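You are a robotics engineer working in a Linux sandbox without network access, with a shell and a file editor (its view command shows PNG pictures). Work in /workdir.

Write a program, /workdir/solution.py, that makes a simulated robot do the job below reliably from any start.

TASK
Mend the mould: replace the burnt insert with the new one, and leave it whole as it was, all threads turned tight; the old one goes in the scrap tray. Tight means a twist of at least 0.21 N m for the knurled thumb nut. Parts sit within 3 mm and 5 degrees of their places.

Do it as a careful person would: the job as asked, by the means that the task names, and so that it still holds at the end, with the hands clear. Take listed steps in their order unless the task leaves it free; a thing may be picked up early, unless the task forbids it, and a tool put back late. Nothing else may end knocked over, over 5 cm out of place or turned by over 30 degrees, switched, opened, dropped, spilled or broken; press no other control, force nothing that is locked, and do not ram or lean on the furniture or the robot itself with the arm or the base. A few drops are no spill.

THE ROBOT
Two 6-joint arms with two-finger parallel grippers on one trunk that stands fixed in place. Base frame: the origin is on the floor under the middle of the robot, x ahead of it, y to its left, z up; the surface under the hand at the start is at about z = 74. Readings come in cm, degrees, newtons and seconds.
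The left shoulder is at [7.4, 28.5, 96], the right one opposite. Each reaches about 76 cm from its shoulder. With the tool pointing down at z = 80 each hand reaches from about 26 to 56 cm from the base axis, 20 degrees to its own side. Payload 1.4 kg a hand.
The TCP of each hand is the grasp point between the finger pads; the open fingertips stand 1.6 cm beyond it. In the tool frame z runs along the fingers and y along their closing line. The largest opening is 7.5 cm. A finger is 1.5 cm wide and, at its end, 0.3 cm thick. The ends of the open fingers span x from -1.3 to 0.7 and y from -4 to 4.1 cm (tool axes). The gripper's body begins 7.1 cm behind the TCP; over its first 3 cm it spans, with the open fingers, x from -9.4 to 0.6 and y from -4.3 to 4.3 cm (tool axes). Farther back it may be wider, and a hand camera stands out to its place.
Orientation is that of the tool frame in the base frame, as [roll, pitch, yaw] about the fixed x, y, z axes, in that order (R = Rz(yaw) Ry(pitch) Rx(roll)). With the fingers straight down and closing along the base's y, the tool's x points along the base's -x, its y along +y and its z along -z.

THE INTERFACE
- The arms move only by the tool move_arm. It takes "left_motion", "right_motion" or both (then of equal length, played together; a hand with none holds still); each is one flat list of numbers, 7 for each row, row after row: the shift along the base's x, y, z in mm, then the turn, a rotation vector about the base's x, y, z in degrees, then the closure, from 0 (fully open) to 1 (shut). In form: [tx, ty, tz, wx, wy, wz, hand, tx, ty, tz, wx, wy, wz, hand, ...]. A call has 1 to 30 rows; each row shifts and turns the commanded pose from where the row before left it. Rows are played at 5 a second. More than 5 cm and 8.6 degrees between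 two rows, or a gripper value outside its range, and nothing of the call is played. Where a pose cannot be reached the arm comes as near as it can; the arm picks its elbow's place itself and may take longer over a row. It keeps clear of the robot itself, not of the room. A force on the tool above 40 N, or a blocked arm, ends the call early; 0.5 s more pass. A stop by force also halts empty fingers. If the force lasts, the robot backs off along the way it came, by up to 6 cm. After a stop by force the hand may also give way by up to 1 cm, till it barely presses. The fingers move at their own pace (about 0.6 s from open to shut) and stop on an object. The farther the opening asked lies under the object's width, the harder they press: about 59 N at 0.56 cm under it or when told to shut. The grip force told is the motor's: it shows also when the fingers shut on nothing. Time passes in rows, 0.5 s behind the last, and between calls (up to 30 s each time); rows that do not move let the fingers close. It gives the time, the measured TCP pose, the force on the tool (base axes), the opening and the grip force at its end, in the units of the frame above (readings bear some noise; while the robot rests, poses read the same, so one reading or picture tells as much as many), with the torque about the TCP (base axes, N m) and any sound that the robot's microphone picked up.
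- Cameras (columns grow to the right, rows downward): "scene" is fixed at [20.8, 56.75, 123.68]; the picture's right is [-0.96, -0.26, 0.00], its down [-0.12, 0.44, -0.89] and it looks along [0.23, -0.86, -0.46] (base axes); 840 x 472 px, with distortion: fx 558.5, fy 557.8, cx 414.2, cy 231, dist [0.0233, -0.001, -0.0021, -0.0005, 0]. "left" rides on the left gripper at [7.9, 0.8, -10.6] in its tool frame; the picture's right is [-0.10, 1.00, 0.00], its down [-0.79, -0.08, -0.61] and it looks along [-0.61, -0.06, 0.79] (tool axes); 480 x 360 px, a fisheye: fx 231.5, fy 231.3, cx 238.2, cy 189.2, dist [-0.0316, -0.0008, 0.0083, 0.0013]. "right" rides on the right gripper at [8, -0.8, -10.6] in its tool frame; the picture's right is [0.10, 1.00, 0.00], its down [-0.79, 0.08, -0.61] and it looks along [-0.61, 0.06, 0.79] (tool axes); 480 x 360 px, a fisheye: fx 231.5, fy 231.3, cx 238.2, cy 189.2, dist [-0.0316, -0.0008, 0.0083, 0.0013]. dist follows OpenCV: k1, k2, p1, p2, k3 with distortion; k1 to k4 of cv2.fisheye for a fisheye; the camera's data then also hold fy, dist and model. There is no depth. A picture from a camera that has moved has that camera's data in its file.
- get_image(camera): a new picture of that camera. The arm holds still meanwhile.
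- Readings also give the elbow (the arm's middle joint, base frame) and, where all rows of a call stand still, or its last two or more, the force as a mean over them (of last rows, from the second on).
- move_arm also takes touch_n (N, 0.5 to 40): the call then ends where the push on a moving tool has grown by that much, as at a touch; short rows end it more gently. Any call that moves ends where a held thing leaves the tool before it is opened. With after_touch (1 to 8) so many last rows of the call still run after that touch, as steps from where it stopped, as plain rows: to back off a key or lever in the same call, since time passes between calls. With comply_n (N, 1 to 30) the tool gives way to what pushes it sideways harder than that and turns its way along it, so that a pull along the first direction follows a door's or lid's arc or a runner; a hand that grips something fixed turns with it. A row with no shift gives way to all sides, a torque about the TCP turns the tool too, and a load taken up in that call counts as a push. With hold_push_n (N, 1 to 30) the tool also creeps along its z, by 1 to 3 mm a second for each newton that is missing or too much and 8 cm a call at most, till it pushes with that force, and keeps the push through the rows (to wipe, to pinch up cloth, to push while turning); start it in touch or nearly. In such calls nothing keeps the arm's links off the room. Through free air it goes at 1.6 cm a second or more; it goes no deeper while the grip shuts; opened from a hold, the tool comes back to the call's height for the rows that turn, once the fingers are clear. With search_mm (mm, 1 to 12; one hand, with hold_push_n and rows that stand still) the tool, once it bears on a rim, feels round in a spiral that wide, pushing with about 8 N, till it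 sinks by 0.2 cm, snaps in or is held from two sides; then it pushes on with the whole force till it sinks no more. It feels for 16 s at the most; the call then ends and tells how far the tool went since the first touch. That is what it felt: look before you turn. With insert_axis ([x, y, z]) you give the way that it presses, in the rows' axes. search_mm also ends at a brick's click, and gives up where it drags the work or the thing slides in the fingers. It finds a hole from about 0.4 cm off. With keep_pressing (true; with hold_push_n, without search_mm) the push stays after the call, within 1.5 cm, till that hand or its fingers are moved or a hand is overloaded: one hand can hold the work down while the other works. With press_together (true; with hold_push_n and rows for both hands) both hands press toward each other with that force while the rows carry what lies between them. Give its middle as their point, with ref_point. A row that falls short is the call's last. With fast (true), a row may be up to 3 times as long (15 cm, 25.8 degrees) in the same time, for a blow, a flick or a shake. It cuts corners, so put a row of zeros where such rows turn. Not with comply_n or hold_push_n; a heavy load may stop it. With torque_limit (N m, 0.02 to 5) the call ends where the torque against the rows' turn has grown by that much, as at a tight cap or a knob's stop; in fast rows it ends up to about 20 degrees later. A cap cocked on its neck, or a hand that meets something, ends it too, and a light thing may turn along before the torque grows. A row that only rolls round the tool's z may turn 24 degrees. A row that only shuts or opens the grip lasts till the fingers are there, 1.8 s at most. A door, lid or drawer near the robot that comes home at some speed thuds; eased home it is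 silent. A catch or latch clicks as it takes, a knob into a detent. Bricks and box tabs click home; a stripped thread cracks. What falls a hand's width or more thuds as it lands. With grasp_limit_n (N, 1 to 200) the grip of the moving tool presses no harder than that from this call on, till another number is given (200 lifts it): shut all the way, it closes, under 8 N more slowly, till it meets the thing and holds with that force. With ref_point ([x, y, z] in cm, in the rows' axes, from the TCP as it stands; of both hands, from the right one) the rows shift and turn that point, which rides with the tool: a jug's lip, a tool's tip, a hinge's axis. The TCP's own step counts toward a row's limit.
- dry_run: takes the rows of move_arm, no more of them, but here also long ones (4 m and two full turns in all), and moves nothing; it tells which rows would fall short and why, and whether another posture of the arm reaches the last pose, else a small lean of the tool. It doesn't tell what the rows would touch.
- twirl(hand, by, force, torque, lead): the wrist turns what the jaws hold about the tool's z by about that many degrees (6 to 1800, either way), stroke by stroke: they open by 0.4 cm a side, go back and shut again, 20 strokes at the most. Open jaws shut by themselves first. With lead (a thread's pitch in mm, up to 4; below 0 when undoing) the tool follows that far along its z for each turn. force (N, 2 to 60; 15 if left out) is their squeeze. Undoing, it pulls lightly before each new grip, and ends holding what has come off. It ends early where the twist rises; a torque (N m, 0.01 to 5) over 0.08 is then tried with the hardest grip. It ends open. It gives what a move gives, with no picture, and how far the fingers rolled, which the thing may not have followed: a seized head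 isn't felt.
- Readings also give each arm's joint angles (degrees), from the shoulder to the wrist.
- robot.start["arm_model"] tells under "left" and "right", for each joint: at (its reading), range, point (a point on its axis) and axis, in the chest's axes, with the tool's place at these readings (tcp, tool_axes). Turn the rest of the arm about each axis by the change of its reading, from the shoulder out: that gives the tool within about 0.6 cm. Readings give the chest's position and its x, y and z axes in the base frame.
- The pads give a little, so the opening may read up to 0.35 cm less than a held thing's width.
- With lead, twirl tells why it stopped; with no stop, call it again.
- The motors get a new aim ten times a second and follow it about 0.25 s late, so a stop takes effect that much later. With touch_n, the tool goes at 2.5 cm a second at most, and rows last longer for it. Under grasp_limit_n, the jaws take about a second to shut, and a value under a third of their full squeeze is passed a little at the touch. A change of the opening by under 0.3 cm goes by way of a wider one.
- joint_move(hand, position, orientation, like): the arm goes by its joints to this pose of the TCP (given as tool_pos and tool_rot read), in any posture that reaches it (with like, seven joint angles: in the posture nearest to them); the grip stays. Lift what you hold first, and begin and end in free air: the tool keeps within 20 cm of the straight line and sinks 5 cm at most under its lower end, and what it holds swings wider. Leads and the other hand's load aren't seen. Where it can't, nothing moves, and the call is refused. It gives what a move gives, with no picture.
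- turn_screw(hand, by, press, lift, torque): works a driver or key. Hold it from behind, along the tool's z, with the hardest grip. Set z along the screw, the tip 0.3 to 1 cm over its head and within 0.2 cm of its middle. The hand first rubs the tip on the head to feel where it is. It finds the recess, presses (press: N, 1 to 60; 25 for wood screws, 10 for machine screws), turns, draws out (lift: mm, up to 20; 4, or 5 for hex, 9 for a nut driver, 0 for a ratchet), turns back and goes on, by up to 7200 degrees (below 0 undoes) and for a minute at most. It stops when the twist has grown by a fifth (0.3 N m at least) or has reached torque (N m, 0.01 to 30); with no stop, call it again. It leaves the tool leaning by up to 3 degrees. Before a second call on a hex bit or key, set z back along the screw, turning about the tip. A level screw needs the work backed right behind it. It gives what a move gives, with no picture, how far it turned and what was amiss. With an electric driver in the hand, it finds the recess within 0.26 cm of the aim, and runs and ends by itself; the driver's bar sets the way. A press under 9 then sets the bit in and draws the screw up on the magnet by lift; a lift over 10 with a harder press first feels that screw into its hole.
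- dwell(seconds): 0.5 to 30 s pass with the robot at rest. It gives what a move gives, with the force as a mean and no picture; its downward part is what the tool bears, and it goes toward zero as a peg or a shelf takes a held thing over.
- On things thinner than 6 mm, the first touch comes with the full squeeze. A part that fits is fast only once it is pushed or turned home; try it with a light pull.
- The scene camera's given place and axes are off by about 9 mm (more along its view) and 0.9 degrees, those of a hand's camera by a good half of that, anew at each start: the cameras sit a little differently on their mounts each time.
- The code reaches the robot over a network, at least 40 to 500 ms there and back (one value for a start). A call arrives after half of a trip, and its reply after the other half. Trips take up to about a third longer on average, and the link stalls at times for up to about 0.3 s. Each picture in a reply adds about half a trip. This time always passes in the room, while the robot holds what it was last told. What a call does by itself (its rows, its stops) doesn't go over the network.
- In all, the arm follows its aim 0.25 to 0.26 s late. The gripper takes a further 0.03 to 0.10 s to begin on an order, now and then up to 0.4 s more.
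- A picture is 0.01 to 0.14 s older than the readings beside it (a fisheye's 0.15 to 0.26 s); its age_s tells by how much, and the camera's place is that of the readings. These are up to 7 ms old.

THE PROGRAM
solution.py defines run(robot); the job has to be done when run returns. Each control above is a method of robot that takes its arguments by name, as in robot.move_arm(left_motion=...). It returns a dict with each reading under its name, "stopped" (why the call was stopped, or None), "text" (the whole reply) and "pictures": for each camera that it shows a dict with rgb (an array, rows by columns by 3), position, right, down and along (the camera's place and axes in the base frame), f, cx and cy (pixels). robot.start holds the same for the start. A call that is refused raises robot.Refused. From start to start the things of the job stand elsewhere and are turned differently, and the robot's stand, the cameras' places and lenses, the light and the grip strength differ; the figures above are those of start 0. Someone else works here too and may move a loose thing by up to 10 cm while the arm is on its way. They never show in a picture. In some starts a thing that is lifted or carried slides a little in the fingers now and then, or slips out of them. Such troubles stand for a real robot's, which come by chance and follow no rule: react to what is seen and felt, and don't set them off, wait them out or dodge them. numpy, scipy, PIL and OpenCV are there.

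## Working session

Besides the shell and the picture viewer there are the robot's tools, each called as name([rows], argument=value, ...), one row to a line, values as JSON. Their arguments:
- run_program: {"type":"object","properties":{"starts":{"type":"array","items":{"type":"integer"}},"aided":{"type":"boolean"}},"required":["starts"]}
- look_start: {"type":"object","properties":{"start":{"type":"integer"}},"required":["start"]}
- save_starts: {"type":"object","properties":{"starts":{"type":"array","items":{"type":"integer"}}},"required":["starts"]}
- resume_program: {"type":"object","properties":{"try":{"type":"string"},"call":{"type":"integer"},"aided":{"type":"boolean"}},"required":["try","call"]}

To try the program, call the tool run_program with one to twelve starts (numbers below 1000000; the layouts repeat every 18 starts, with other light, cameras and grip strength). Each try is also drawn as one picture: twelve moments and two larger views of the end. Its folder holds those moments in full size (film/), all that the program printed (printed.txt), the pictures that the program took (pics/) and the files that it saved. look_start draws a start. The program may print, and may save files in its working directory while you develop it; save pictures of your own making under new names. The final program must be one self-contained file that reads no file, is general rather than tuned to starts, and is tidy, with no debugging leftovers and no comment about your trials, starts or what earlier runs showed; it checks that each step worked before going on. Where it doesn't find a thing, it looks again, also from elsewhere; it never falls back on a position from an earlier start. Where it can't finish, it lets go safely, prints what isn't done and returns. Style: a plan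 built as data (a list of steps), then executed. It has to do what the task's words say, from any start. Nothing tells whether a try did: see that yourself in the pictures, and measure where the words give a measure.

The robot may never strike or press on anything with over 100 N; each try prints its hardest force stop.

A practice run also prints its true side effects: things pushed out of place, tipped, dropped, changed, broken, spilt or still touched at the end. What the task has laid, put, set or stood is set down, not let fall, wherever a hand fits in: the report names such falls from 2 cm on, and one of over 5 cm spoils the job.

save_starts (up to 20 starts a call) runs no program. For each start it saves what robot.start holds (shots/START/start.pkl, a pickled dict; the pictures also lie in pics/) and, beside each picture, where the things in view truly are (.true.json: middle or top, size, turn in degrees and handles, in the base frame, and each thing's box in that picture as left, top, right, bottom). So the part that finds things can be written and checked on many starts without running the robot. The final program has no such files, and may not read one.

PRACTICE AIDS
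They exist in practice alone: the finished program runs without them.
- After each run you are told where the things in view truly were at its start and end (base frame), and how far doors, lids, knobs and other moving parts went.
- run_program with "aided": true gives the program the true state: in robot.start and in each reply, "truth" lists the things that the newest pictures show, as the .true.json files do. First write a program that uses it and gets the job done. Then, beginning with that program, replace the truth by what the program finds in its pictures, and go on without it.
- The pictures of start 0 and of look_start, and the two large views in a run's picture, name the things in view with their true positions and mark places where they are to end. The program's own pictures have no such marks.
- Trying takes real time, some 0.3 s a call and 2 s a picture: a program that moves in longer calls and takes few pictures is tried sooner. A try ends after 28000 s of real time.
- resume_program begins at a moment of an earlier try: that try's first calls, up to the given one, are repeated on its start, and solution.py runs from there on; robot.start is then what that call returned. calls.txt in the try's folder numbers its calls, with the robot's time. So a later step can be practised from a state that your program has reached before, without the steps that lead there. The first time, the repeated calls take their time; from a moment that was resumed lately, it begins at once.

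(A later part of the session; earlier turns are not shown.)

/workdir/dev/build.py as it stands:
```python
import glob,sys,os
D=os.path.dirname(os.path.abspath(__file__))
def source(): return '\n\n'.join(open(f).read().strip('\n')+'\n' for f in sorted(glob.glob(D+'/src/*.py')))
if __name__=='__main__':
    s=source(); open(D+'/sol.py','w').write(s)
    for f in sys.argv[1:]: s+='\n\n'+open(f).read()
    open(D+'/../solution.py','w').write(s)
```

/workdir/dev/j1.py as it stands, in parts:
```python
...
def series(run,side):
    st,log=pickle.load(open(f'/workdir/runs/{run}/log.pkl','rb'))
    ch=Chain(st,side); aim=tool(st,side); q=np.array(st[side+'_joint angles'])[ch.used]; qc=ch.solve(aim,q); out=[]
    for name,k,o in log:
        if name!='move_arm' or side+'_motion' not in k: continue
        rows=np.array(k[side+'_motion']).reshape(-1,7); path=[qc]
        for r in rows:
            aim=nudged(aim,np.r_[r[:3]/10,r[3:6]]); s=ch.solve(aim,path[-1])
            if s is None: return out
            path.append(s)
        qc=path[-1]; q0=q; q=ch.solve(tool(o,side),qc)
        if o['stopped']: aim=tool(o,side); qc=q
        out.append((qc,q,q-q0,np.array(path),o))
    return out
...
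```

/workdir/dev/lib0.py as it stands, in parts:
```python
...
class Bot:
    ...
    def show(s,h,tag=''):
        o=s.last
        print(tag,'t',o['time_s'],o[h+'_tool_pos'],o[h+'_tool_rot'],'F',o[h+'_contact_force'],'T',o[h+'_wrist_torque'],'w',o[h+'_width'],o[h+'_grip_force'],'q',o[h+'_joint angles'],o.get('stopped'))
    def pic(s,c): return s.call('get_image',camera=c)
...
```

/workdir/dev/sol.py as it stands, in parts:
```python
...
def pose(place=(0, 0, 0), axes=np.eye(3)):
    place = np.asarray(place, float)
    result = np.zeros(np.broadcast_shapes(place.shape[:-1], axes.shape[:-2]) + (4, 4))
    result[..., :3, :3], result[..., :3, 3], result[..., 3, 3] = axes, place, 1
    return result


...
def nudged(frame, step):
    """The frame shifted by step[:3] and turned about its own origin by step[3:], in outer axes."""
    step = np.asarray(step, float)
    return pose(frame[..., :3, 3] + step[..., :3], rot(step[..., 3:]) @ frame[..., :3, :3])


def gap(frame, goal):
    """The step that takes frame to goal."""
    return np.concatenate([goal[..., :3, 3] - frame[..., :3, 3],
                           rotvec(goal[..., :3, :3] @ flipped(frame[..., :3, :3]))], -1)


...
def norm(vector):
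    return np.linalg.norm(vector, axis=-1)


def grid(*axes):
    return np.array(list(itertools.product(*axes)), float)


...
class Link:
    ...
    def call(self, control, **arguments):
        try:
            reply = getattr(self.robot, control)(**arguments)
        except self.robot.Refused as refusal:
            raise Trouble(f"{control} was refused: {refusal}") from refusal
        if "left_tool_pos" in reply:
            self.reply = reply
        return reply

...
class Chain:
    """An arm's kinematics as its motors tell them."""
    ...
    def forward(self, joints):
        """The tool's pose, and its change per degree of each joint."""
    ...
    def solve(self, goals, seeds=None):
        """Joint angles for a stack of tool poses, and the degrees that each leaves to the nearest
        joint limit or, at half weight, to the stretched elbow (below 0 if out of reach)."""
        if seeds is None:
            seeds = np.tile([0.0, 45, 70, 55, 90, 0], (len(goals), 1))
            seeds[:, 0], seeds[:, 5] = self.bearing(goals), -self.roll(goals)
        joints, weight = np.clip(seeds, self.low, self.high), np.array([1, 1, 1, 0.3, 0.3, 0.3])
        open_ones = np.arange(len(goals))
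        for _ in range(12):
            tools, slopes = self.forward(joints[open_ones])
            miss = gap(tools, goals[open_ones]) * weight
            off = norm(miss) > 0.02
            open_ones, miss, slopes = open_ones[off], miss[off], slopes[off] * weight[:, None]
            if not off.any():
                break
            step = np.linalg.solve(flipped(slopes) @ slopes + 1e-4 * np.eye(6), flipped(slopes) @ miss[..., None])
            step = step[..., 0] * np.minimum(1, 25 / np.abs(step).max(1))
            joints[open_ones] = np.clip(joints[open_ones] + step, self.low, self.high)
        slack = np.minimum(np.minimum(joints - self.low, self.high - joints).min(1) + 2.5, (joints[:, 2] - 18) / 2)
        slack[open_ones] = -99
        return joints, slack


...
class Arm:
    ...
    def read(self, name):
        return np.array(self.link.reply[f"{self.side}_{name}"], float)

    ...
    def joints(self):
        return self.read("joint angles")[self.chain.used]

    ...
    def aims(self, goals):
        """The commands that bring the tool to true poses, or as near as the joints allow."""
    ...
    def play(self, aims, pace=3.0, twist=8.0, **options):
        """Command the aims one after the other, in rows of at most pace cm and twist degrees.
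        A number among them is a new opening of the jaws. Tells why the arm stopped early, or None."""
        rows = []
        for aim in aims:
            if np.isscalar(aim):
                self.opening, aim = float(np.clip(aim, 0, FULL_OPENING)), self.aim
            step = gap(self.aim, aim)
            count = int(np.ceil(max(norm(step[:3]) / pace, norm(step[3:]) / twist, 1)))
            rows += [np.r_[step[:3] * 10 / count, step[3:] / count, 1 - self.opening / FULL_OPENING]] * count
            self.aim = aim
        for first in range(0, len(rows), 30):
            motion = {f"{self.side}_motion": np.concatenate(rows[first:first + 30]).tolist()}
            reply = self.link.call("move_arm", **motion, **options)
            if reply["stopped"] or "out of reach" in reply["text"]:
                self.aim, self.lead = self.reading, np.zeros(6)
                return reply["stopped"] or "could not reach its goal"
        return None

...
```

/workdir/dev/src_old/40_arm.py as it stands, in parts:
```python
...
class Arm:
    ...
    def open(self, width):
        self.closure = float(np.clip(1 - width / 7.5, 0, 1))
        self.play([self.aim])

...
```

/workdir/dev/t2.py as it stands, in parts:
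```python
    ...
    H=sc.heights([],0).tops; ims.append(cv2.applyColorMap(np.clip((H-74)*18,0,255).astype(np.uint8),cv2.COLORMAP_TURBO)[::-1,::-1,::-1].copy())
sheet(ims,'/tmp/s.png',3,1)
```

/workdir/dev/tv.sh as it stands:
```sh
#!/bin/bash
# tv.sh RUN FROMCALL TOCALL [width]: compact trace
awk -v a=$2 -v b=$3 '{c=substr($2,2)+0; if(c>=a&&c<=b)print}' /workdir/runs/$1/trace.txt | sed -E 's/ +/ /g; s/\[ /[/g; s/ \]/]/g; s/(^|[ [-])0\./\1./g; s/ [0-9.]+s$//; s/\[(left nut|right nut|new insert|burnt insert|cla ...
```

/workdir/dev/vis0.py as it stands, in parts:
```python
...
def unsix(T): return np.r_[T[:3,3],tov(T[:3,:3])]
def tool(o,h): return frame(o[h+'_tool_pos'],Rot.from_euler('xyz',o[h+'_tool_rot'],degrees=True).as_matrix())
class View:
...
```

```bash
cd /workdir/runs; /workdir/dev/tv.sh 010_start0 285 372 230 | grep -v "^c[0-9]* set_down\|recover"
```

```text
c285 settle -> miss [-.17 -.11 -.17 -.01 -.09 .1] lead [.67 .37 1.58 -.05 -2. -.14]
c286 look r [47.67 -17.12 84.64] yaw 90 tilt 8 .84/220 [.02 -.02 .03 .06 -.03 .03] hold True [-. . .02 -.07 -.09 .08] [T [47.7, -17.0, 82.9] yaw -90.0 tilt 0 est-true [-.01 .09 -.05] lean .2]
c291 lower -> (0.3, 6, 4) -.03 off [.09 -.11 -.03 .17 -.18 -.2] F [-.5 . -2.2]
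c292 look r [47.51 -17.23 82.07] yaw 91 tilt 8 .81/218 [-.05 .1 .04 -.09 -.02 .12] hold True [.1 . -.05 -.06 -.15 -.07] [T [47.5, -17.1, 80.3] yaw -90.0 tilt 1 est-true [.03 -.03 .02] lean .3]
c294 look r [48.1 -17.19 84.3] yaw 90 tilt 8 .84/253 [.04 -. -.05 .01 -.19 -.03]
c294 measure_rise -> [.03 -.02 .02 . .33 -.04] clamp bar:0.79/76 [T [47.5, -17.1, 80.3] yaw -90.0 tilt 0 est-true [.03 -.03 .02] lean .3]
c294 STEP 7 screw the left nut tight
c294 swing_for -> right tilt 10 -68..132
c294 route -> left nut right cost 4.6 direct True from [32.61 -6.5 76.23] yaw 132 tilt 10 to [47.55 -4.3 82.1] yaw 132 tilt 10
c294 approach left nut
c297 look r [33.37 -6.47 80.8] yaw 132 tilt 9 None [. . . . . .]
c297 locate -> True left nut:0.97/59 [T [32.5, -6.4, 75.0] yaw -50.0 tilt 0 est-true [-.06 .39 -.19] lean .3]
c300 settle -> miss [-.01 -.01 -.05 -.07 .32 -.02] lead [.07 .57 .58 .23 -.42 .02]
c301 look r [32.51 -6.22 79.27] yaw 132 tilt 10 None [. . . . . .]
c301 locate -> True left nut:0.85/52 [T [32.5, -6.4, 75.0] yaw -50.0 tilt 0 est-true [-.07 .18 -.07] lean .2]
c302 settle -> miss [.04 -.08 -.02 -.13 . .04] lead [.1 .5 .56 .13 -.42 .06]
c303 look r [32.46 -6.36 79.37] yaw 132 tilt 10 None [. . . . . .]
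c303 locate -> True left nut:0.95/58 [T [32.5, -6.4, 75.0] yaw -50.0 tilt 0 est-true [-.09 .2 -.07] lean .2]
c304 approach -> miss [-.07 -. -.09 -.08 -.09 .14]
c305 clasp -> w 2.78 48.0N [T [32.6, -6.4, 75.1] yaw -51.0 tilt 0 est-true [-.19 .2 -.17] lean .2]
c307 look r [32.41 -6.44 78.44] yaw 132 tilt 10 None [. . . . . .] hold True [-.03 .05 .16 -.06 -1.65 .01] [T [32.5, -6.5, 77.2] yaw -51.0 tilt 0 est-true [-.22 .26 -.13] lean 1.7]
c307 lift -> True [T [32.5, -6.5, 77.2] yaw -51.0 tilt 0 est-true [-.22 .26 -.13] lean 1.7]
c310 look r [47.26 -3.59 85.46] yaw -67 tilt 10 .83/234 [-.07 .08 .01 -.07 .13 -.02] hold True [-.02 .01 .03 -.09 -.36 .01] [T [47.5, -3.9, 84.2] yaw 110.0 tilt 1 est-true [.11 -.09 -.13] lean 2.5]
c312 look r [47.35 -4.57 85.34] yaw 31 tilt 11 .84/223 [.07 -.18 .03 -.05 -.14 -.28] hold True [-.01 -. .02 -.09 .15 .01] [T [47.7, -4.6, 84.1] yaw -151.0 tilt 1 est-true [.08 .15 -.18] lean 2.5]
c312 seat left nut
c314 look r [47.7 -4.45 83.93] yaw 132 tilt 8 .85/209 [.05 -.13 .02 -.2 -.11 -.16] hold True [-.06 .02 .05 -.12 -.71 .02] [T [47.7, -4.5, 82.6] yaw -51.0 tilt 1 est-true [-.16 .17 -.14] lean 1.1]
c317 settle -> miss [.09 -.05 -.03 .03 . -.09] lead [.14 .41 .63 -.11 -.79 -.02]
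c318 look r [47.49 -4.08 83.29] yaw 132 tilt 7 .84/199 [-.05 .17 .06 .1 -.03 .09] hold True [.07 -.02 -.11 .05 .11 -.01] [T [47.5, -4.1, 82.0] yaw -51.0 tilt 2 est-true [-.07 .08 -.08] lean .1]
c319 settle -> miss [-.03 .06 .01 .04 .07 -.1] lead [.12 .47 .64 -.08 -.74 -.1]
c320 look r [47.57 -4.33 83.07] yaw 132 tilt 7 .82/194 [-.02 -.01 -.02 -.05 .01 .12] hold True [-. -. -. -.08 -.25 .01] [T [47.6, -4.4, 81.8] yaw -51.0 tilt 2 est-true [-.08 .12 -.1] lean .2]
c322 lower -> (0.3, 6, 4) .14 off [.25 .02 .14 .29 -.54 -.08] F [.8 .9 1.1]
c323 look r [47.76 -4.23 82.44] yaw 132 tilt 7 .82/183 [-.02 .01 .05 .05 .1 -.09] hold True [.05 -.01 -.06 -.1 .48 .01] [T [47.8, -4.3, 81.2] yaw -51.0 tilt 3 est-true [-.05 .09 -.08] lean .7]
c324 lower -> (0.45, 20, 7) .19 off [.26 -.03 .19 .21 -.54 -.] F [-4.2 -2.6 2.]
c325 lower -> (0.7, 28, 8) .21 off [.42 .13 .21 .4 -.89 .23] F [-3.8 -1.9 1.4]
c329 settle -> miss [.06 . .09 .17 -.16 -.03] lead [.08 .45 .71 .25 -.79 -.2]
c330 look r [47.49 -4.24 82.91] yaw 132 tilt 8 .82/193 [.03 -.01 -.05 -.05 -.15 .09] hold True [-.05 .01 .06 -.07 -.3 .01] [T [47.5, -4.3, 81.6] yaw -51.0 tilt 2 est-true [-.07 .12 -.07] lean .3]
c332 lower -> (0.3, 6, 4) .09 off [.18 .06 .09 .61 -.6 -.26] F [-4.2 -2.8 .6]
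c333 look r [47.68 -4.17 82.44] yaw 132 tilt 7 .81/181 [-.03 .05 .09 . -.11 -.03] hold True [.03 -.01 -.04 .11 -.01 -.01] [T [47.7, -4.2, 81.2] yaw -51.0 tilt 3 est-true [-.02 .07 -.1] lean 1.0]
c334 lower -> (0.45, 20, 7) .26 off [.27 .25 .26 .76 -.71 -.09] F [.1 .1 2.2]
c335 lower -> (0.7, 28, 8) .32 off [.35 .19 .32 .69 -.78 -.19] F [2.9 1. 2.8]
c338 settle -> miss [-.03 .05 -.01 .03 -.31 -.12] lead [. .56 .74 .09 -.93 -.09]
c339 look r [47.61 -4.4 82.99] yaw 132 tilt 8 .82/194 [.05 -.12 -.09 -.09 .07 -.02] hold True [-.01 . .01 -.06 .07 .01] [T [47.6, -4.5, 81.7] yaw -51.0 tilt 2 est-true [-.04 .14 -.06] lean .4]
c342 settle -> miss [.14 .25 .33 .34 -.52 -.04] lead [.15 .5 .89 .24 -1.06 -.22]
c343 look r [47.34 -4.4 82.76] yaw 132 tilt 8 .82/188 [-.05 .1 .02 .06 .02 .02] hold True [-.01 .01 .01 -.08 -.14 .01] [T [47.4, -4.5, 81.5] yaw -51.0 tilt 2 est-true [-.12 .15 -.1] lean .7]
c345 settle -> miss [-.05 -.06 -.15 -.21 .11 .1] lead [.06 .35 .72 -.05 -.94 .]
c346 look r [47.6 -4.24 83.21] yaw 132 tilt 8 .84/201 [.01 -.05 -.03 .02 .05 -.05] hold True [.01 .01 -.01 -.02 .19 .] [T [47.6, -4.3, 81.9] yaw -51.0 tilt 2 est-true [-.04 .1 -.05] lean .2]
c348 lower -> (0.3, 6, 4) .16 off [.14 .05 .16 .26 -.66 -.02] F [-.7 -.5 2.3]
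c349 look r [47.7 -4.23 82.44] yaw 132 tilt 7 .82/183 [.04 -.02 .04 .04 .04 -.02] hold True [.04 -.02 -.04 .29 .31 -.04] [T [47.7, -4.3, 81.2] yaw -51.0 tilt 2 est-true [.01 .1 -.07] lean 1.1]
c350 lower -> (0.45, 20, 7) .22 off [.25 .04 .22 .35 -.83 -.13] F [-1.2 -1.1 .2]
c351 lower -> (0.7, 28, 8) .26 off [.46 .02 .26 .41 -1.04 .04] F [1.2 1.3 1.3]
c355 settle -> miss [-.05 -.08 -. -.04 .2 .12] lead [.07 .58 .93 .47 -.88 .07]
c356 look r [47.6 -4.21 83.01] yaw 132 tilt 8 .82/192 [.03 -.06 -.03 -.11 -.1 -.03] hold True [-.04 .01 .04 -.06 -.33 .01] [T [47.6, -4.3, 81.7] yaw -51.0 tilt 2 est-true [-.04 .14 -.04] lean .1]
c358 lower -> (0.3, 6, 4) .21 off [.28 .22 .21 .8 -.62 -.09] F [-1.9 -.9 -1.7]
c359 lower -> (0.45, 20, 7) .16 off [.32 .31 .16 .93 -.89 .06] F [.5 .1 1.9]
c360 look r [47.79 -3.96 82.45] yaw 132 tilt 8 .83/187 [-.04 .02 .06 .09 .05 .06] hold True [.03 . -.03 -.19 .21 .03] [T [47.8, -4.0, 81.2] yaw -51.0 tilt 2 est-true [-.01 .09 -.07] lean 1.1]
c361 lower -> (0.7, 28, 8) .28 off [.35 .2 .28 .8 -.76 .22] F [.7 .5 2.7]
c362 TROUBLE the left nut does not go into its place
c364 look r [32.28 -5.96 81.55] yaw 132 tilt 8 None [. . . . . .] hold True [.09 .01 -.01 -.1 3.96 .02] [T [32.3, -5.9, 80.3] yaw -51.0 tilt 2 est-true [-.05 .09 -.08] lean 3.7]
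c366 lower -> (0.1, 3) 1.22 off [.08 .13 1.22 .42 -.65 .13] F [. . -.9]
c367 TROUBLE something is in the way under the left nut
c369 look r [32.39 -6.01 81.49] yaw 133 tilt 12 None [. . . . . .] hold True [.01 -. -. .13 .33 -.03] [T [32.4, -6.0, 80.3] yaw -51.0 tilt 2 est-true [-.09 .2 -.12] lean 1.0]
c371 lower -> (0.1, 3) 1.33 off [.16 .08 1.33 .29 -.4 .12] F [.5 -.2 .]
c372 TROUBLE something is in the way under the left nut
```

```bash
cd /workdir/dev; cat > h1.py <<'E'
import build,pickle,sys; exec(build.source())
import matplotlib; matplotlib.use('Agg'); import matplotlib.pyplot as plt
np.set_printoptions(precision=2,suppress=True,linewidth=200)
def data(run,side):
    st,log=pickle.load(open(f'/workdir/runs/{run}/log.pkl','rb')); ch=Chain(st,side); ch.low-=2.5; ch.high+=2.5
    rd=lambda o:pose(o[side+'_tool_pos'],Rotation.from_euler('xyz',o[side+'_tool_rot'],degrees=True).as_matrix())
    aim=rd(st); out=[]; q=np.array(st[side+' joint angles' if 0 else side+'_joint angles'])[ch.used]; Q=[q]
    for n,(c,k,o) in enumerate(log):
        if c!='move_arm' or side+'_motion' not in k: continue
        rows=np.array(k[side+'_motion']).reshape(-1,7); aims=[]
        for r in rows: aim=nudged(aim,np.r_[r[:3]/10,r[3:6]]); aims.append(aim)
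        qm=np.array(o[side+'_joint angles'])[ch.used]; qm=fine(ch,rd(o),qm)
        if o['stopped'] or 'out of reach' in o['text']: aim=rd(o); Q.append(qm); continue
        qs=ch.solve(np.array(aims))[0]; qs[-1]=fine(ch,aim,qs[-1])
        out.append(dict(n=n+1,qs=qs,q0=Q[-1],qm=qm,grip=o[side+'_grip_force'],w=o[side+'_width'],F=o[side+'_contact_force'],z=o[side+'_tool_pos'][2])); Q.append(qm)
    return ch,out
def fine(ch,T,q):
    for _ in range(3):
        t,J=ch.forward(q); q=q+np.linalg.solve(J,gap(t,T))
    return q
if __name__=='__main__':
    fig,ax=plt.subplots(3,6,figsize=(20,10))
    for r,(run,side) in enumerate((('010_start0','right'),('010_start3','right'),('010_start15','left'))):
        ch,D=data(run,side); D=[d for d in D if d['grip']<5]
        e=np.array([d['qs'][-1]-d['qm'] for d in D]); mv=[]
        for d in D:
            qs=np.vstack([d['q0'],d['qs']]); dq=np.diff(qs,axis=0); mv.append(dq[-2:].sum(0))
        mv=np.array(mv)
        for j in range(6): ax[r,j].plot(np.clip(mv[:,j],-4,4),e[:,j],'.'); ax[r,j].grid(); ax[r,j].set_ylim(-1.8,1.8)
    plt.tight_layout(); plt.savefig('/tmp/s.png',dpi=70)
E
python3 h1.py
```

```text
Traceback (most recent call last):
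  File "/workdir/dev/h1.py", line 2, in <module>
    import matplotlib; matplotlib.use('Agg'); import matplotlib.pyplot as plt
    ^^^^^^^^^^^^^^^^^
ModuleNotFoundError: No module named 'matplotlib'
```

View /tmp/s.png

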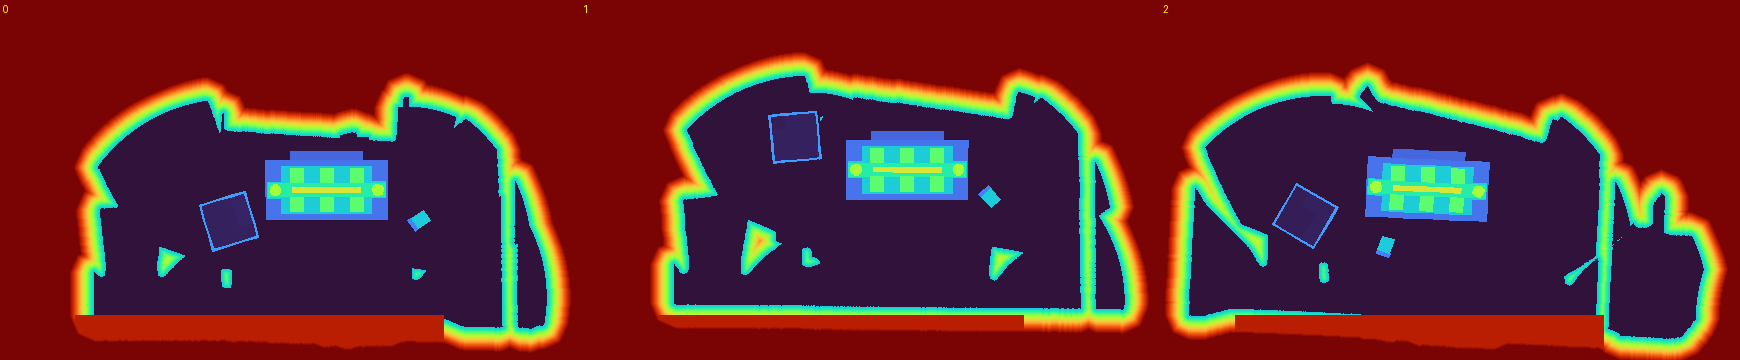

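```bash
cd /workdir/dev; sed -i '/matplotlib/d' h1.py; python3 - <<'E'
s=open('h1.py').read(); open('h1.py','w').write(s[:s.index("if __name__")])
E
cat > h2.py <<'E'
from h1 import *
for run,side,upto in (('010_start0','right',520),('010_start3','right',400),('010_start15','left',400),('010_start15','right',400),('010_start7','left',180)):
    ch,D=data(run,side); D=[d for d in D if d['n']<upto]; use=np.array([d['grip']<5 and norm(d['F'])<4 for d in D])
    e=np.array([d['qs'][-1]-d['qm'] for d in D]); Ji=np.linalg.inv(ch.forward(np.array([d['qm'] for d in D]))[1])
    print(run,side,use.sum(),'mean',e[use].mean(0),'sd',e[use].std(0))
    for j in range(6):
        res=[]
        for dl in np.arange(0.02,1.0,0.04):
            x=D[0]['q0'][j]; p=[]
            for d in D:
                for q in d['qs'][:,j]: x=np.clip(x,q-dl,q+dl)
                p.append(q-x)
            p=np.array(p); A=np.c_[np.ones(len(D)),Ji[:,j,:3]][use]; y=(e[:,j]-p)[use]
            c=np.linalg.solve(A.T@A+0.05*np.eye(4),A.T@y); res.append((np.std(y-A@c),dl))
        print('   j',j,'sd0 %.3f'%res[0][0],'best sd %.3f at %.2f'%min(res),end=';')
    print()
E
python3 h2.py
```

```text
010_start0 right 152 mean [ 0.55 -0.32 -0.66  0.72  0.26  0.61] sd [0.51 0.52 0.67 0.59 0.31 0.5 ]
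   j 0 sd0 0.395 best sd 0.370 at 0.14;   j 1 sd0 0.360 best sd 0.309 at 0.18;   j 2 sd0 0.489 best sd 0.432 at 0.30;   j 3 sd0 0.513 best sd 0.496 at 0.18;   j 4 sd0 0.270 best sd 0.249 at 0.14;   j 5 sd0 0.415 best sd 0.399 at 0.14;
010_start3 right 101 mean [-0.13 -0.31  0.28  0.   -0.01 -0.12] sd [0.14 0.42 0.72 0.54 0.31 0.27]
   j 0 sd0 0.131 best sd 0.126 at 0.18;   j 1 sd0 0.374 best sd 0.325 at 0.38;   j 2 sd0 0.640 best sd 0.640 at 0.02;   j 3 sd0 0.451 best sd 0.446 at 0.30;   j 4 sd0 0.286 best sd 0.258 at 0.18;   j 5 sd0 0.259 best sd 0.257 at 0.06;
010_start15 left 37 mean [-0.08 -0.07 -0.27  0.37 -0.08 -0.21] sd [0.15 0.29 0.5  0.35 0.25 0.21]
   j 0 sd0 0.086 best sd 0.086 at 0.02;   j 1 sd0 0.246 best sd 0.212 at 0.18;   j 2 sd0 0.440 best sd 0.440 at 0.02;   j 3 sd0 0.285 best sd 0.264 at 0.18;   j 4 sd0 0.230 best sd 0.129 at 0.26;   j 5 sd0 0.194 best sd 0.189 at 0.10;
010_start15 right 68 mean [-0.06 -0.33  0.02  0.22  0.09 -0.02] sd [0.18 0.41 0.66 0.53 0.2  0.18]
   j 0 sd0 0.171 best sd 0.160 at 0.18;   j 1 sd0 0.346 best sd 0.223 at 0.46;   j 2 sd0 0.516 best sd 0.474 at 0.22;   j 3 sd0 0.399 best sd 0.375 at 0.34;   j 4 sd0 0.175 best sd 0.111 at 0.22;   j 5 sd0 0.170 best sd 0.152 at 0.14;
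010_start7 left 34 mean [ 0.03 -0.05 -0.14  0.18 -0.11 -0.08] sd [0.16 0.42 0.45 0.31 0.23 0.21]
   j 0 sd0 0.125 best sd 0.124 at 0.06;   j 1 sd0 0.316 best sd 0.225 at 0.38;   j 2 sd0 0.374 best sd 0.347 at 0.26;   j 3 sd0 0.301 best sd 0.224 at 0.22;   j 4 sd0 0.195 best sd 0.139 at 0.18;   j 5 sd0 0.175 best sd 0.170 at 0.06;
```

```bash
cd /workdir/dev; cat > h3.py <<'E'
from h1 import *
ch,D=data('010_start0','right')
for d in D:
    if d['n']<48 or 160<d['n']<200 or 294<d['n']<336:
        qs=np.vstack([d['q0'],d['qs']]); T=ch.forward(np.array([d['qs'][-1],d['qm']]))[0]
        print(d['n'],len(d['qs']),'last',qs[-1]-qs[max(-3,-len(qs))],'e',d['qs'][-1]-d['qm'],'xyz',gap(T[1],T[0])[:3],'g%.0f'%d['grip'],'Fz',d['F'][2])
E
python3 h3.py | sed -E 's/ +/ /g; s/\[ /[/g; s/ \]/]/g; s/(^|[ [-])0\./\1./g'
```

```text
2 5 last [-4.59 -1.02 2.18 -1.14 .1 -4.64] e [-.29 -.3 -.2 .22 -.14 -.49] xyz [-.03 -.1 .19] g0 Fz .7
3 5 last [.34 6.62 -.07 -.7 .69 .42] e [-.28 .72 -.37 -.28 .24 -.47] xyz [.22 -.24 -.2] g0 Fz .1
4 1 last [-.28 .72 -.37 -.28 .24 -.47] e [-.2 .71 -.33 -.31 .29 -.29] xyz [.22 -.21 -.21] g0 Fz -.2
6 1 last [-.2 .71 -.33 -.31 .29 -.29] e [-.39 .71 -.36 -.29 .29 -.28] xyz [.21 -.28 -.2] g0 Fz -1.1
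8 5 last [-.72 -5.55 -1.12 .76 -.78 -.73] e [-.41 -.33 -.1 .2 -.44 -.41] xyz [-.06 -.05 .16] g0 Fz -.6
15 1 last [-.41 -.33 -.1 .2 -.44 -.41] e [-.39 -.31 -.08 .26 -.43 -.39] xyz [-.09 -.04 .15] g0 Fz -.9
16 11 last [2.08 6.57 -10.04 2.56 .02 -.15] e [. .22 .74 -.74 .24 -.29] xyz [.08 -.06 -.48] g0 Fz .1
18 6 last [.93 -.37 1.04 .49 -.71 1.36] e [-.01 -.77 .74 -.2 -.26 -.09] xyz [-.2 -.06 .2] g0 Fz 1.2
20 10 last [-2.1 -.35 .5 .17 .27 -1.39] e [-.09 -.01 -.12 .34 .32 -.02] xyz [-.08 -.13 .09] g0 Fz -.3
22 9 last [-.71 1.96 -3.29 .74 -.15 -.71] e [-.16 .02 .36 -.25 -.29 -.21] xyz [-.04 -.03 -.17] g0 Fz .3
24 8 last [3.32 2.07 -3.28 -1.27 .74 3.23] e [.14 .47 -.7 .27 .26 .11] xyz [.13 .05 -.04] g0 Fz -.6
26 11 last [-.8 -1.5 1.37 .72 .1 -.79] e [-.2 .3 -.19 .31 .1 -.43] xyz [-.05 -.13 -.01] g0 Fz -.4
39 1 last [-.2 .3 -.19 .31 .1 -.43] e [-.24 .32 -.25 .24 .09 -.17] xyz [-. -.13 .] g0 Fz .0
40 17 last [. 2.46 -2.65 1.03 -.35 -4.64] e [.13 .52 -.5 .31 -.04 -.23] xyz [.07 .11 -.15] g0 Fz .3
42 15 last [-.2 .02 .04 -.14 1.29 7.35] e [-.08 .02 .05 .18 .19 .4] xyz [-.11 -.08 -.03] g0 Fz -.5
44 16 last [.02 .03 -.06 .48 -.06 2.57] e [-.15 .18 -.31 .61 -.11 .26] xyz [-.1 -.08 .01] g0 Fz -.2
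46 1 last [-.15 .18 -.31 .61 -.11 .26] e [-.09 .14 -.3 .53 -.09 .21] xyz [-.07 -.04 .03] g0 Fz .5
47 3 last [.04 1.28 -.23 -.58 .44 .41] e [-.14 .28 -.13 -.2 .11 -.04] xyz [.1 -.14 -.15] g0 Fz -.4
161 11 last [-. 3.51 3.12 -6.63 -. -.] e [.6 .31 -.57 -.07 .7 .9] xyz [.08 .3 .04] g50 Fz .2
163 5 last [-.03 2.02 .66 -2.55 -.1 -.03] e [.62 -.13 -.14 -.69 .47 .73] xyz [.12 .45 .13] g49 Fz .2
164 4 last [-.08 .14 .17 -.32 . .05] e [.5 -.23 -.05 -.11 .45 .77] xyz [-.04 .2 .16] g50 Fz -.5
165 4 last [-.08 .14 .16 -.31 . .05] e [.55 -.23 -.23 -.05 .46 .85] xyz [.01 .29 .21] g50 Fz -.2
166 4 last [-.08 .15 .19 -.35 . .05] e [.46 -.04 . -.56 .46 .78] xyz [.04 .24 .03] g50 Fz 2.4
167 4 last [-.08 .15 .19 -.35 . .05] e [.42 .5 .15 -1.21 .36 .64] xyz [.03 .24 -.33] g49 Fz 3.7
168 6 last [-. -2.16 -.99 3.16 -. -.] e [.43 -.74 -.77 .92 -. .59] xyz [.05 .42 .7] g0 Fz .8
170 1 last [.43 -.74 -.77 .92 -. .59] e [.41 -.77 -.71 .78 .2 .69] xyz [.12 .38 .7] g0 Fz .4
171 10 last [-1.02 1.63 -2.03 .3 .2 1.2] e [.54 .31 -.49 .26 .6 1.1] xyz [-.06 .25 -.] g0 Fz .5
173 11 last [.04 -.2 .34 -.15 . .04] e [.44 -.44 -.49 .23 .57 .71] xyz [.14 .23 .54] g0 Fz .4
174 11 last [.04 -.2 .34 -.15 . .04] e [.58 -.48 -.49 .01 .7 .9] xyz [.2 .34 .57] g0 Fz .7
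175 11 last [.04 -.2 .34 -.14 . .04] e [.68 -.15 -.83 .6 .71 .61] xyz [.07 .36 .48] g0 Fz -1.1
177 16 last [.04 -.2 .35 -.15 . .04] e [.47 -.43 -.18 -.03 .58 .74] xyz [.1 .25 .4] g0 Fz .1
178 1 last [.47 -.43 -.18 -.03 .58 .74] e [.61 -.38 -.3 .16 .64 .77] xyz [.05 .33 .41] g46 Fz -.6
179 12 last [-.06 .29 -.48 .21 -. -.06] e [.71 -1.77 -1.16 .85 .65 .83] xyz [.41 .53 1.79] g46 Fz -4.2
181 13 last [-. 4.57 4.31 -8.88 . -.] e [1.22 -1.09 -.41 .17 .62 1.27] xyz [.35 .39 .57] g46 Fz -2.4
183 5 last [-.08 2.77 1.15 -3.83 -.1 -.06] e [.93 -1.48 .17 -.3 .52 1.32] xyz [.32 .3 .53] g46 Fz -4.9
184 4 last [-.17 .29 .12 -.4 . -.04] e [1.15 -1.4 .14 -.16 .59 1.39] xyz [.28 .36 .51] g46 Fz -5.0
185 4 last [-.17 .3 .1 -.39 . -.05] e [1.15 -.35 .53 -1.53 .58 1.48] xyz [.23 .36 .] g46 Fz 4.0
186 6 last [-.01 -2.96 -1.46 4.42 . -.01] e [1.32 -.96 -.24 .52 .49 1.65] xyz [.06 .43 .46] g0 Fz -.8
188 1 last [1.32 -.96 -.24 .52 .49 1.65] e [1.31 -.95 -.1 .37 .49 1.64] xyz [.02 .42 .41] g0 Fz .3
189 14 last [.43 2.79 -4.42 1.9 1.09 7.91] e [.67 .53 -1.3 1.46 .39 .8] xyz [-.08 .4 .17] g0 Fz .7
191 11 last [.04 -.14 .23 -.07 .01 .04] e [.58 -.1 -.93 1.11 .46 .75] xyz [. .34 .44] g0 Fz -.2
192 11 last [.04 -.15 .23 -.08 .01 .04] e [.53 .13 -.96 1.18 .22 .59] xyz [-.06 .34 .31] g0 Fz .4
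194 16 last [.05 -.17 .26 -.09 .01 .05] e [.49 .31 -1.52 1.64 .13 .69] xyz [.08 .39 .38] g0 Fz -.1
195 1 last [.49 .31 -1.52 1.64 .13 .69] e [.41 .2 -1.47 1.54 .29 .7] xyz [.15 .31 .43] g59 Fz .4
196 12 last [-.05 .28 -.47 .2 -.01 -.05] e [.55 -1.23 -1.68 1.61 .25 .67] xyz [.46 .52 1.48] g59 Fz -4.4
198 30 last [1.1 4.09 -7.9 4.72 -.15 -6.5] e [.63 -.43 -2.68 1.22 .54 .48] xyz [.09 .7 1.54] g58 Fz -3.8
199 1 last [.64 -.67 -1.33 .11 .54 .48] e [.71 -.65 -2.02 .58 .55 .49] xyz [.09 .8 1.44] g59 Fz -4.0
295 1 last [.63 -1.01 -.38 .34 .75 .67] e [.66 -.95 -.41 .4 .71 .68] xyz [.1 .36 .89] g0 Fz -.3
296 10 last [. 6.03 6.63 -12.64 -.01 -.01] e [.59 -.08 -.47 .34 .16 .38] xyz [-.1 .36 .23] g0 Fz .1
298 11 last [.1 -.12 .19 -.08 . .1] e [.49 -.41 -.85 .37 .44 .58] xyz [.23 .47 .56] g0 Fz .6
299 11 last [.1 -.12 .19 -.09 . .1] e [.77 -.49 -.81 .52 .17 .71] xyz [.01 .61 .58] g0 Fz -.7
300 11 last [.1 -.12 .18 -.09 . .1] e [.62 -.28 -1.11 .85 .09 .61] xyz [.07 .57 .56] g0 Fz -.3
302 11 last [.1 -.12 .19 -.09 . .1] e [.55 -.28 -1.07 .86 .21 .5] xyz [.11 .49 .55] g0 Fz -.7
304 16 last [.11 -.12 .18 -.08 . .11] e [.71 -.39 -.71 .59 .31 .52] xyz [.03 .5 .47] g0 Fz -.2
305 1 last [.71 -.39 -.71 .59 .31 .52] e [.57 -.53 -.39 .32 .32 .5] xyz [.04 .39 .45] g48 Fz -.4
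306 12 last [-.14 .17 -.29 .16 -. -.14] e [.59 -.99 -.79 .77 .33 .52] xyz [.16 .53 .86] g48 Fz -.3
308 30 last [-.63 1.57 -2.75 2.06 1.44 9.31] e [.37 1. -2.84 2.29 .36 .77] xyz [.19 .4 .46] g48 Fz -.2
309 14 last [-.15 1.33 -2.88 2.44 -.1 4.93] e [.26 1.49 -3.68 2.84 -.31 .66] xyz [.01 .37 .41] g47 Fz -.5
311 22 last [.12 -.05 .12 -.1 -.8 -4.78] e [.76 1.05 -3.21 2.28 .26 .3] xyz [-.07 .65 .55] g47 Fz -.8
313 23 last [.01 -.03 .11 .28 .09 -2.48] e [.7 -.22 -1.49 .94 .56 .27] xyz [.04 .54 .85] g48 Fz -1.5
315 11 last [.06 -.2 .36 -.16 -. .06] e [.61 -.07 -1.57 .82 .66 .6] xyz [.15 .48 .76] g48 Fz -.4
316 11 last [.06 -.2 .36 -.16 -. .06] e [.6 -.15 -1.15 .63 .54 .56] xyz [.05 .45 .64] g47 Fz .0
317 11 last [.06 -.2 .36 -.16 -. .06] e [.48 .04 -1.46 .74 .52 .52] xyz [.16 .4 .63] g48 Fz -1.4
319 11 last [.06 -.2 .37 -.16 -. .06] e [.56 .07 -1.56 .81 .45 .69] xyz [.12 .48 .64] g48 Fz .1
321 7 last [.06 -.23 .42 -.14 -. -.26] e [.52 .07 -1.31 .81 .56 .79] xyz [.05 .35 .53] g47 Fz .9
322 7 last [.06 -.23 .42 -.14 -. -.26] e [.67 .55 -.81 .18 .41 .69] xyz [-.11 .46 -.09] g48 Fz 1.1
324 21 last [-.01 .16 -.31 .24 -. -.44] e [.7 .54 -.83 .14 .34 .8] xyz [-.11 .51 -.07] g48 Fz 2.0
325 30 last [-.05 -.05 .08 -.05 -. .16] e [.63 .47 -.57 .32 .3 .97] xyz [-.26 .36 -.14] g48 Fz 1.4
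326 3 last [-. -.44 -1.7 2.16 -. -.] e [.49 -.08 -1.84 .95 .2 .55] xyz [.2 .56 .88] g48 Fz -1.3
327 11 last [.06 -.2 .37 -.16 -. .06] e [.55 -.16 -.73 .41 .28 .52] xyz [-.06 .43 .46] g48 Fz -1.5
328 11 last [.06 -.2 .37 -.17 -. .06] e [.52 -.32 -.94 .48 .26 .75] xyz [.04 .46 .68] g48 Fz -1.2
329 11 last [.06 -.21 .37 -.17 -. .06] e [.47 -.46 -.8 .29 .22 .69] xyz [.09 .45 .73] g47 Fz -.8
331 7 last [.06 -.23 .42 -.14 -.01 -.26] e [.5 -.28 -.45 .23 .33 .81] xyz [-.06 .34 .43] g48 Fz -.6
332 7 last [.06 -.23 .42 -.14 -.01 -.26] e [.61 .49 -.98 .43 .39 .55] xyz [-.08 .42 .04] g48 Fz .6
334 21 last [-.01 .16 -.31 .23 -.01 -.44] e [.5 .28 -.32 .14 .46 .61] xyz [-.16 .24 -.08] g48 Fz 2.2
335 30 last [-.05 -.05 .08 -.05 -. .16] e [.58 .2 -.13 .05 .36 .59] xyz [-.24 .3 -.1] g48 Fz 2.8
```

```bash
cd /workdir/dev; cat > h3.py <<'E'
from h1 import *
ch,D=data('010_start0','right')
for d in D:
    if 47<d['n']<162 and (d['grip']<5 or d['n']>88 and d['n']<106):
        T=ch.forward(np.array([d['qs'][-1],d['qm']]))[0]
        print(d['n'],len(d['qs']),gap(T[1],T[0])[:3],'g%.0f'%d['grip'],d['F'][2],end=' | ')
E
python3 h3.py | sed -E 's/ +/ /g; s/\[ /[/g; s/ \]/]/g; s/(^|[ [-])0\./\1./g'; echo; ./tv.sh 010_start7 170 186 260;  ./tv.sh 010_start15 150 180 260 | grep -v "look [rl] .*\]$"
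```

```text
49 11 [-.02 -.12 .13] g0 1.3 | 50 11 [-.21 .02 .04] g0 -.7 | 51 11 [.06 .03 .21] g0 .0 | 53 11 [-.14 .03 -.03] g0 -.4 | 54 11 [.06 -.07 .29] g0 .5 | 55 11 [-.07 -.03 .03] g0 -.4 | 57 16 [.07 .15 .09] g0 -1.0 | 60 20 [.12 -.07 .07] g0 .1 | 63 20 [.14 .07 .04] g0 .4 | 66 20 [.03 -.11 .05] g0 -.7 | 70 20 [.27 -.01 .34] g0 -.5 | 73 20 [-.06 .05 .04] g0 -.7 | 76 20 [.32 -.13 .43] g0 .2 | 80 20 [-.02 . .14] g0 .5 | 83 20 [.05 .01 .2] g0 -.7 | 88 20 [.16 -.05 .18] g0 -.1 | 90 1 [-.03 .05 .16] g58 .0 | 91 15 [-.07 .04 .15] g58 -.5 | 92 12 [.02 .05 2.36] g58 -8.5 | 93 3 [-.13 .01 .1] g58 2.9 | 94 20 [.11 -.02 .2] g0 -.5 | 95 1 [-.08 .01 .1] g59 .7 | 96 15 [.01 .05 .12] g59 .1 | 97 12 [.23 -.02 .58] g59 .2 | 99 8 [.02 .03 .12] g58 -1.3 | 101 5 [.12 .07 -.11] g59 -1.2 | 102 4 [.1 .04 -.12] g58 .8 | 103 4 [.03 .11 -.15] g59 .4 | 104 4 [.05 .13 -.56] g59 3.4 | 105 6 [.35 -. .57] g0 -1.8 | 107 1 [.33 .01 .58] g0 -1.1 | 108 15 [-.07 -.04 -.07] g0 1.0 | 110 15 [.32 -.06 .25] g0 .1 | 112 16 [.06 -.05 .07] g0 .6 | 114 1 [.06 -.04 .08] g0 .1 | 115 3 [.28 -.08 -.16] g0 .7 | 117 11 [.13 .04 .14] g0 .1 | 118 11 [.32 .08 .38] g0 .9 | 119 11 [.26 .16 .43] g0 -.2 | 121 16 [.12 -.01 -.04] g0 .3 | 124 20 [.27 .07 .32] g0 .8 | 127 20 [.25 .07 .25] g0 .4 | 130 20 [.26 .15 .15] g0 -.6 | 134 20 [.3 .21 .57] g0 -.3 | 137 20 [.21 .2 .7] g0 .1 | 140 20 [.04 .29 .13] g0 .2 | 144 20 [.33 .22 .71] g0 .3 | 147 20 [.25 .24 .46] g0 .7 | 150 20 [.15 .21 .52] g0 -.3 | 156 20 [.25 .34 .73] g0 -.2 | 
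c172 lower -> (0.1, 3) -.22 off [-.13 -.11 -.22 .05 -.2 .15] F [-2.2 .8 2.8]
c174 look l [49.61 19.38 78.66] yaw 81 tilt 10 None [. . . . . .]
c174 locate -> True left nut:0.98/60 [T [48.6, 19.7, 75.0] yaw 50.0 tilt 0 est-true [-.01 .01 -.12] lean .3]
c174 STEP 3 lift off the clamp bar
c174 route -> clamp bar right cost 6.8 direct True from [47.79 -2.11 82.01] yaw 88 tilt 14 to [31.99 -14.35 77.74] yaw 88 tilt 14
c174 approach clamp bar
c178 look r [48.13 -2.41 85.66] yaw 87 tilt 14 .87/358 [.15 -.25 -.08 -.33 .44 -.1]
c180 settle -> miss [.02 -.05 -.01 .07 -.02 -.18] lead [.19 -.1 .3 .28 -.11 -.3]
c181 look r [47.66 -1.87 85.22] yaw 88 tilt 14 .89/357 [-.12 .19 .01 .05 -.07 .26]
c184 settle -> miss [-.18 -.05 -.38 -.37 .37 .13] lead [.16 -.08 .23 .06 .03 -.17]
c185 look r [48.01 -2.1 85.57] yaw 87 tilt 14 .90/374 [.03 -.05 -.02 .01 .05 -.02]
c150 clasp -> w 2.79 50.3N [T [47.5, .8, 80.8] yaw -139.0 tilt 0 est-true [. . -.13] lean .0]
c151 play -> lag [-.09 -.04 .21 -.02 .27 .64] yaw 75 z 82.10 F [3.3 -2.1 1.5] T .08 w 2.79
c152 play -> lag [-.06 -.04 .26 -.03 .16 -.25] yaw -84 z 82.14 F [4.7 -3.1 .2] T -.02 w 3.9
c153 measure_rise -> [.01 -.08 .56 -.78 -.38 -.] left nut:0.90/55 [T [47.5, .8, 80.8] yaw 21.0 tilt 0 est-true [. . -.08] lean .0]
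c154 clasp -> w 2.77 50.5N [T [47.5, .8, 80.8] yaw 21.0 tilt 0 est-true [. . -.11] lean .0]
c155 play -> lag [.1 .17 .3 .13 .12 .31] yaw 75 z 82.06 F [-.3 .1 .6] T .15 w 2.77
c157 lift -> False [T [47.5, .8, 80.9] yaw -180.0 tilt 0 est-true [. . -.12] lean .0]
c158 play -> lag [.12 -.22 .75 -.42 -.4 -.13] yaw -85 z 81.66 F [-1.6 .3 -.4] T -.01 w 3.96
c159 clasp -> w 2.84 50.8N [T [47.5, .8, 80.9] yaw -180.0 tilt 0 est-true [. . -.12] lean .0]
c160 play -> lag [.2 .02 .43 -.33 -.05 -.04] yaw 75 z 81.99 F [-4.3 2.7 -.7] T .02 w 2.8
c162 lift -> True [T [47.4, 1.0, 83.3] yaw -20.0 tilt 1 est-true [.1 .15 -.07] lean 2.2]
c162 TROUBLE there is no room for the left nut
c162 recover 
c162 TROUBLE there is no room for the left nut
c162 TROUBLE there is no room for the left nut
c162 TROUBLE there is no room for the left nut
c162 STEP 3 lift off the clamp bar
c162 route -> clamp bar right cost 3.8 direct True from [47.34 -11.43 82.04] yaw 91 tilt 8 to [32. -12.27 77.77] yaw 91 tilt 8
c162 approach clamp bar
c169 settle -> miss [.19 .06 .2 .15 -.29 .08] lead [-.14 -.09 .23 .23 -.07 -.]
c171 settle -> miss [-.03 -.08 -.02 -.18 -.01 -.15] lead [-.17 -.15 .22 .08 -.08 -.13]
c173 approach -> miss [.08 .07 -.02 -.23 -.21 .07]
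c174 clasp -> w 1.2 45.4N [T [47.4, -12.0, 80.3] yaw -90.0 tilt 0 est-true [.1 . -.03] lean .0]
c176 lift -> True [T [47.0, -12.3, 82.4] yaw -90.0 tilt 2 est-true [-.01 -.05 -.] lean 1.7]
c176 set_down clamp bar [32. -12. 74.] yaw 1 tilt -0
```

```bash
cd /workdir/dev; grep -n "out of reach" ../runs/010_start7/trace.txt | head -5 | cut -c1-250; ./tv.sh 010_start7 196 222 230 | head -24; echo ======; grep STEP ../runs/010_start3/trace.txt | tail -1; grep -n "TROUBLE" ../runs/010_start3/trace.txt
```

```text
175: 474.1 c211   !! ['left hand out of reach, approached as far as the arm can: row 23 (row 23: joint 6 at its end (1 is at the shoulder); short by 0.2 cm and 3.0 degrees)']
179: 475.4 c212       !! ['left hand out of reach, approached as far as the arm can: row 1 (row 1: joint 6 at its end (1 is at the shoulder); short by 0.6 cm and 8.0 degrees)']
182: 476.6 c213       !! ['left hand out of reach, approached as far as the arm can: row 1 (row 1: joint 6 at its end (1 is at the shoulder); short by 0.6 cm and 8.0 degrees)']
185: 477.7 c214       !! ['left hand out of reach, approached as far as the arm can: row 1 (row 1: joint 6 at its end (1 is at the shoulder); short by 0.6 cm and 8.0 degrees)']
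189: 481.5 c216     !! ['left hand out of reach, approached as far as the arm can: row 1 (row 1: joint 6 at its end (1 is at the shoulder); short by 0.5 cm and 8.0 degrees)']
c197 lower -> (0.1, 3) -.11 off [-.18 -.16 -.11 -.34 .59 .08] F [-.5 -1.7 9.7]
c199 look r [31.6 -14.76 80.18] yaw 88 tilt 13 .93/330 [.06 -.06 -.02 .05 -.01 -.19]
c199 locate -> True clamp bar:0.86/81 [T [32.1, -15.1, 76.0] yaw -90.0 tilt 0 est-true [.04 .85 -.16] lean .7]
c199 STEP 4 put the burnt insert in the scrap tray
c199 route -> burnt insert left cost 1.8 direct True from [43.62 -1.58 79.95] yaw -2 tilt 14 to [40.95 27.65 78.24] yaw 91 tilt 14
c199 approach burnt insert
c203 look l [43.61 -1.52 83.26] yaw -2 tilt 14 .91/361 [-. .1 -.11 -.27 .06 .06]
c205 settle -> miss [-.07 .02 . -.1 .24 -.08] lead [.02 .09 .16 .03 -.03 -.04]
c206 look l [43.66 -1.69 83.18] yaw -2 tilt 14 .90/359 [-.03 -.08 .03 .01 . -.09]
c207 approach -> miss [-.08 .05 -.1 -.14 .14 .02]
c208 clasp -> w 3.17 50.7N [T [44.4, -2.1, 78.0] yaw -90.0 tilt 0 est-true [. .1 .] lean .0]
c210 look l [43.34 -1.3 82.03] yaw -2 tilt 13 .94/340 [-.02 .02 -.08 .12 .08 -.06] hold True [-.19 -.05 .23 .14 -.97 -.02] [T [44.1, -1.7, 80.0] yaw -90.0 tilt 2 est-true [.18 -.03 -.13] lean 1.2]
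c210 lift -> True [T [44.1, -1.7, 80.0] yaw -90.0 tilt 2 est-true [.18 -.03 -.13] lean 1.2]
c211 !! ['left hand out of reach, approached as far as the arm can: row 23 (row 23: joint 6 at its end (1 is at the shoulder); short by .2 cm and 3.0 degrees)']
c211 TROUBLE the left arm could not reach its goal
c211 recover 
c211 set_down burnt insert [30. 36. 74.] yaw 77 tilt -0
c212 !! ['left hand out of reach, approached as far as the arm can: row 1 (row 1: joint 6 at its end (1 is at the shoulder); short by .6 cm and 8.0 degrees)']
c212 TROUBLE the left arm could not reach its goal
c212 set_down burnt insert [30. 36. 74.] yaw 77 tilt -0
c213 !! ['left hand out of reach, approached as far as the arm can: row 1 (row 1: joint 6 at its end (1 is at the shoulder); short by .6 cm and 8.0 degrees)']
c213 TROUBLE the left arm could not reach its goal
c213 set_down burnt insert [30. 36. 74.] yaw 78 tilt -0
c214 !! ['left hand out of reach, approached as far as the arm can: row 1 (row 1: joint 6 at its end (1 is at the shoulder); short by .6 cm and 8.0 degrees)']
======
 710.2 c308 STEP 7 screw the left nut tight
357: 963.0 c402 TROUBLE the fingers did not close on the left nut
378:1014.4 c426 TROUBLE the left nut is not seen on its stud
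392:1042.5 c441 TROUBLE the fingers did not close on the left nut
411:1078.0 c459 TROUBLE the left nut is not seen on its stud
434:1121.8 c481 TROUBLE the left nut is not seen on its stud
461:1171.2 c506 TROUBLE the left nut is not seen on its stud
```

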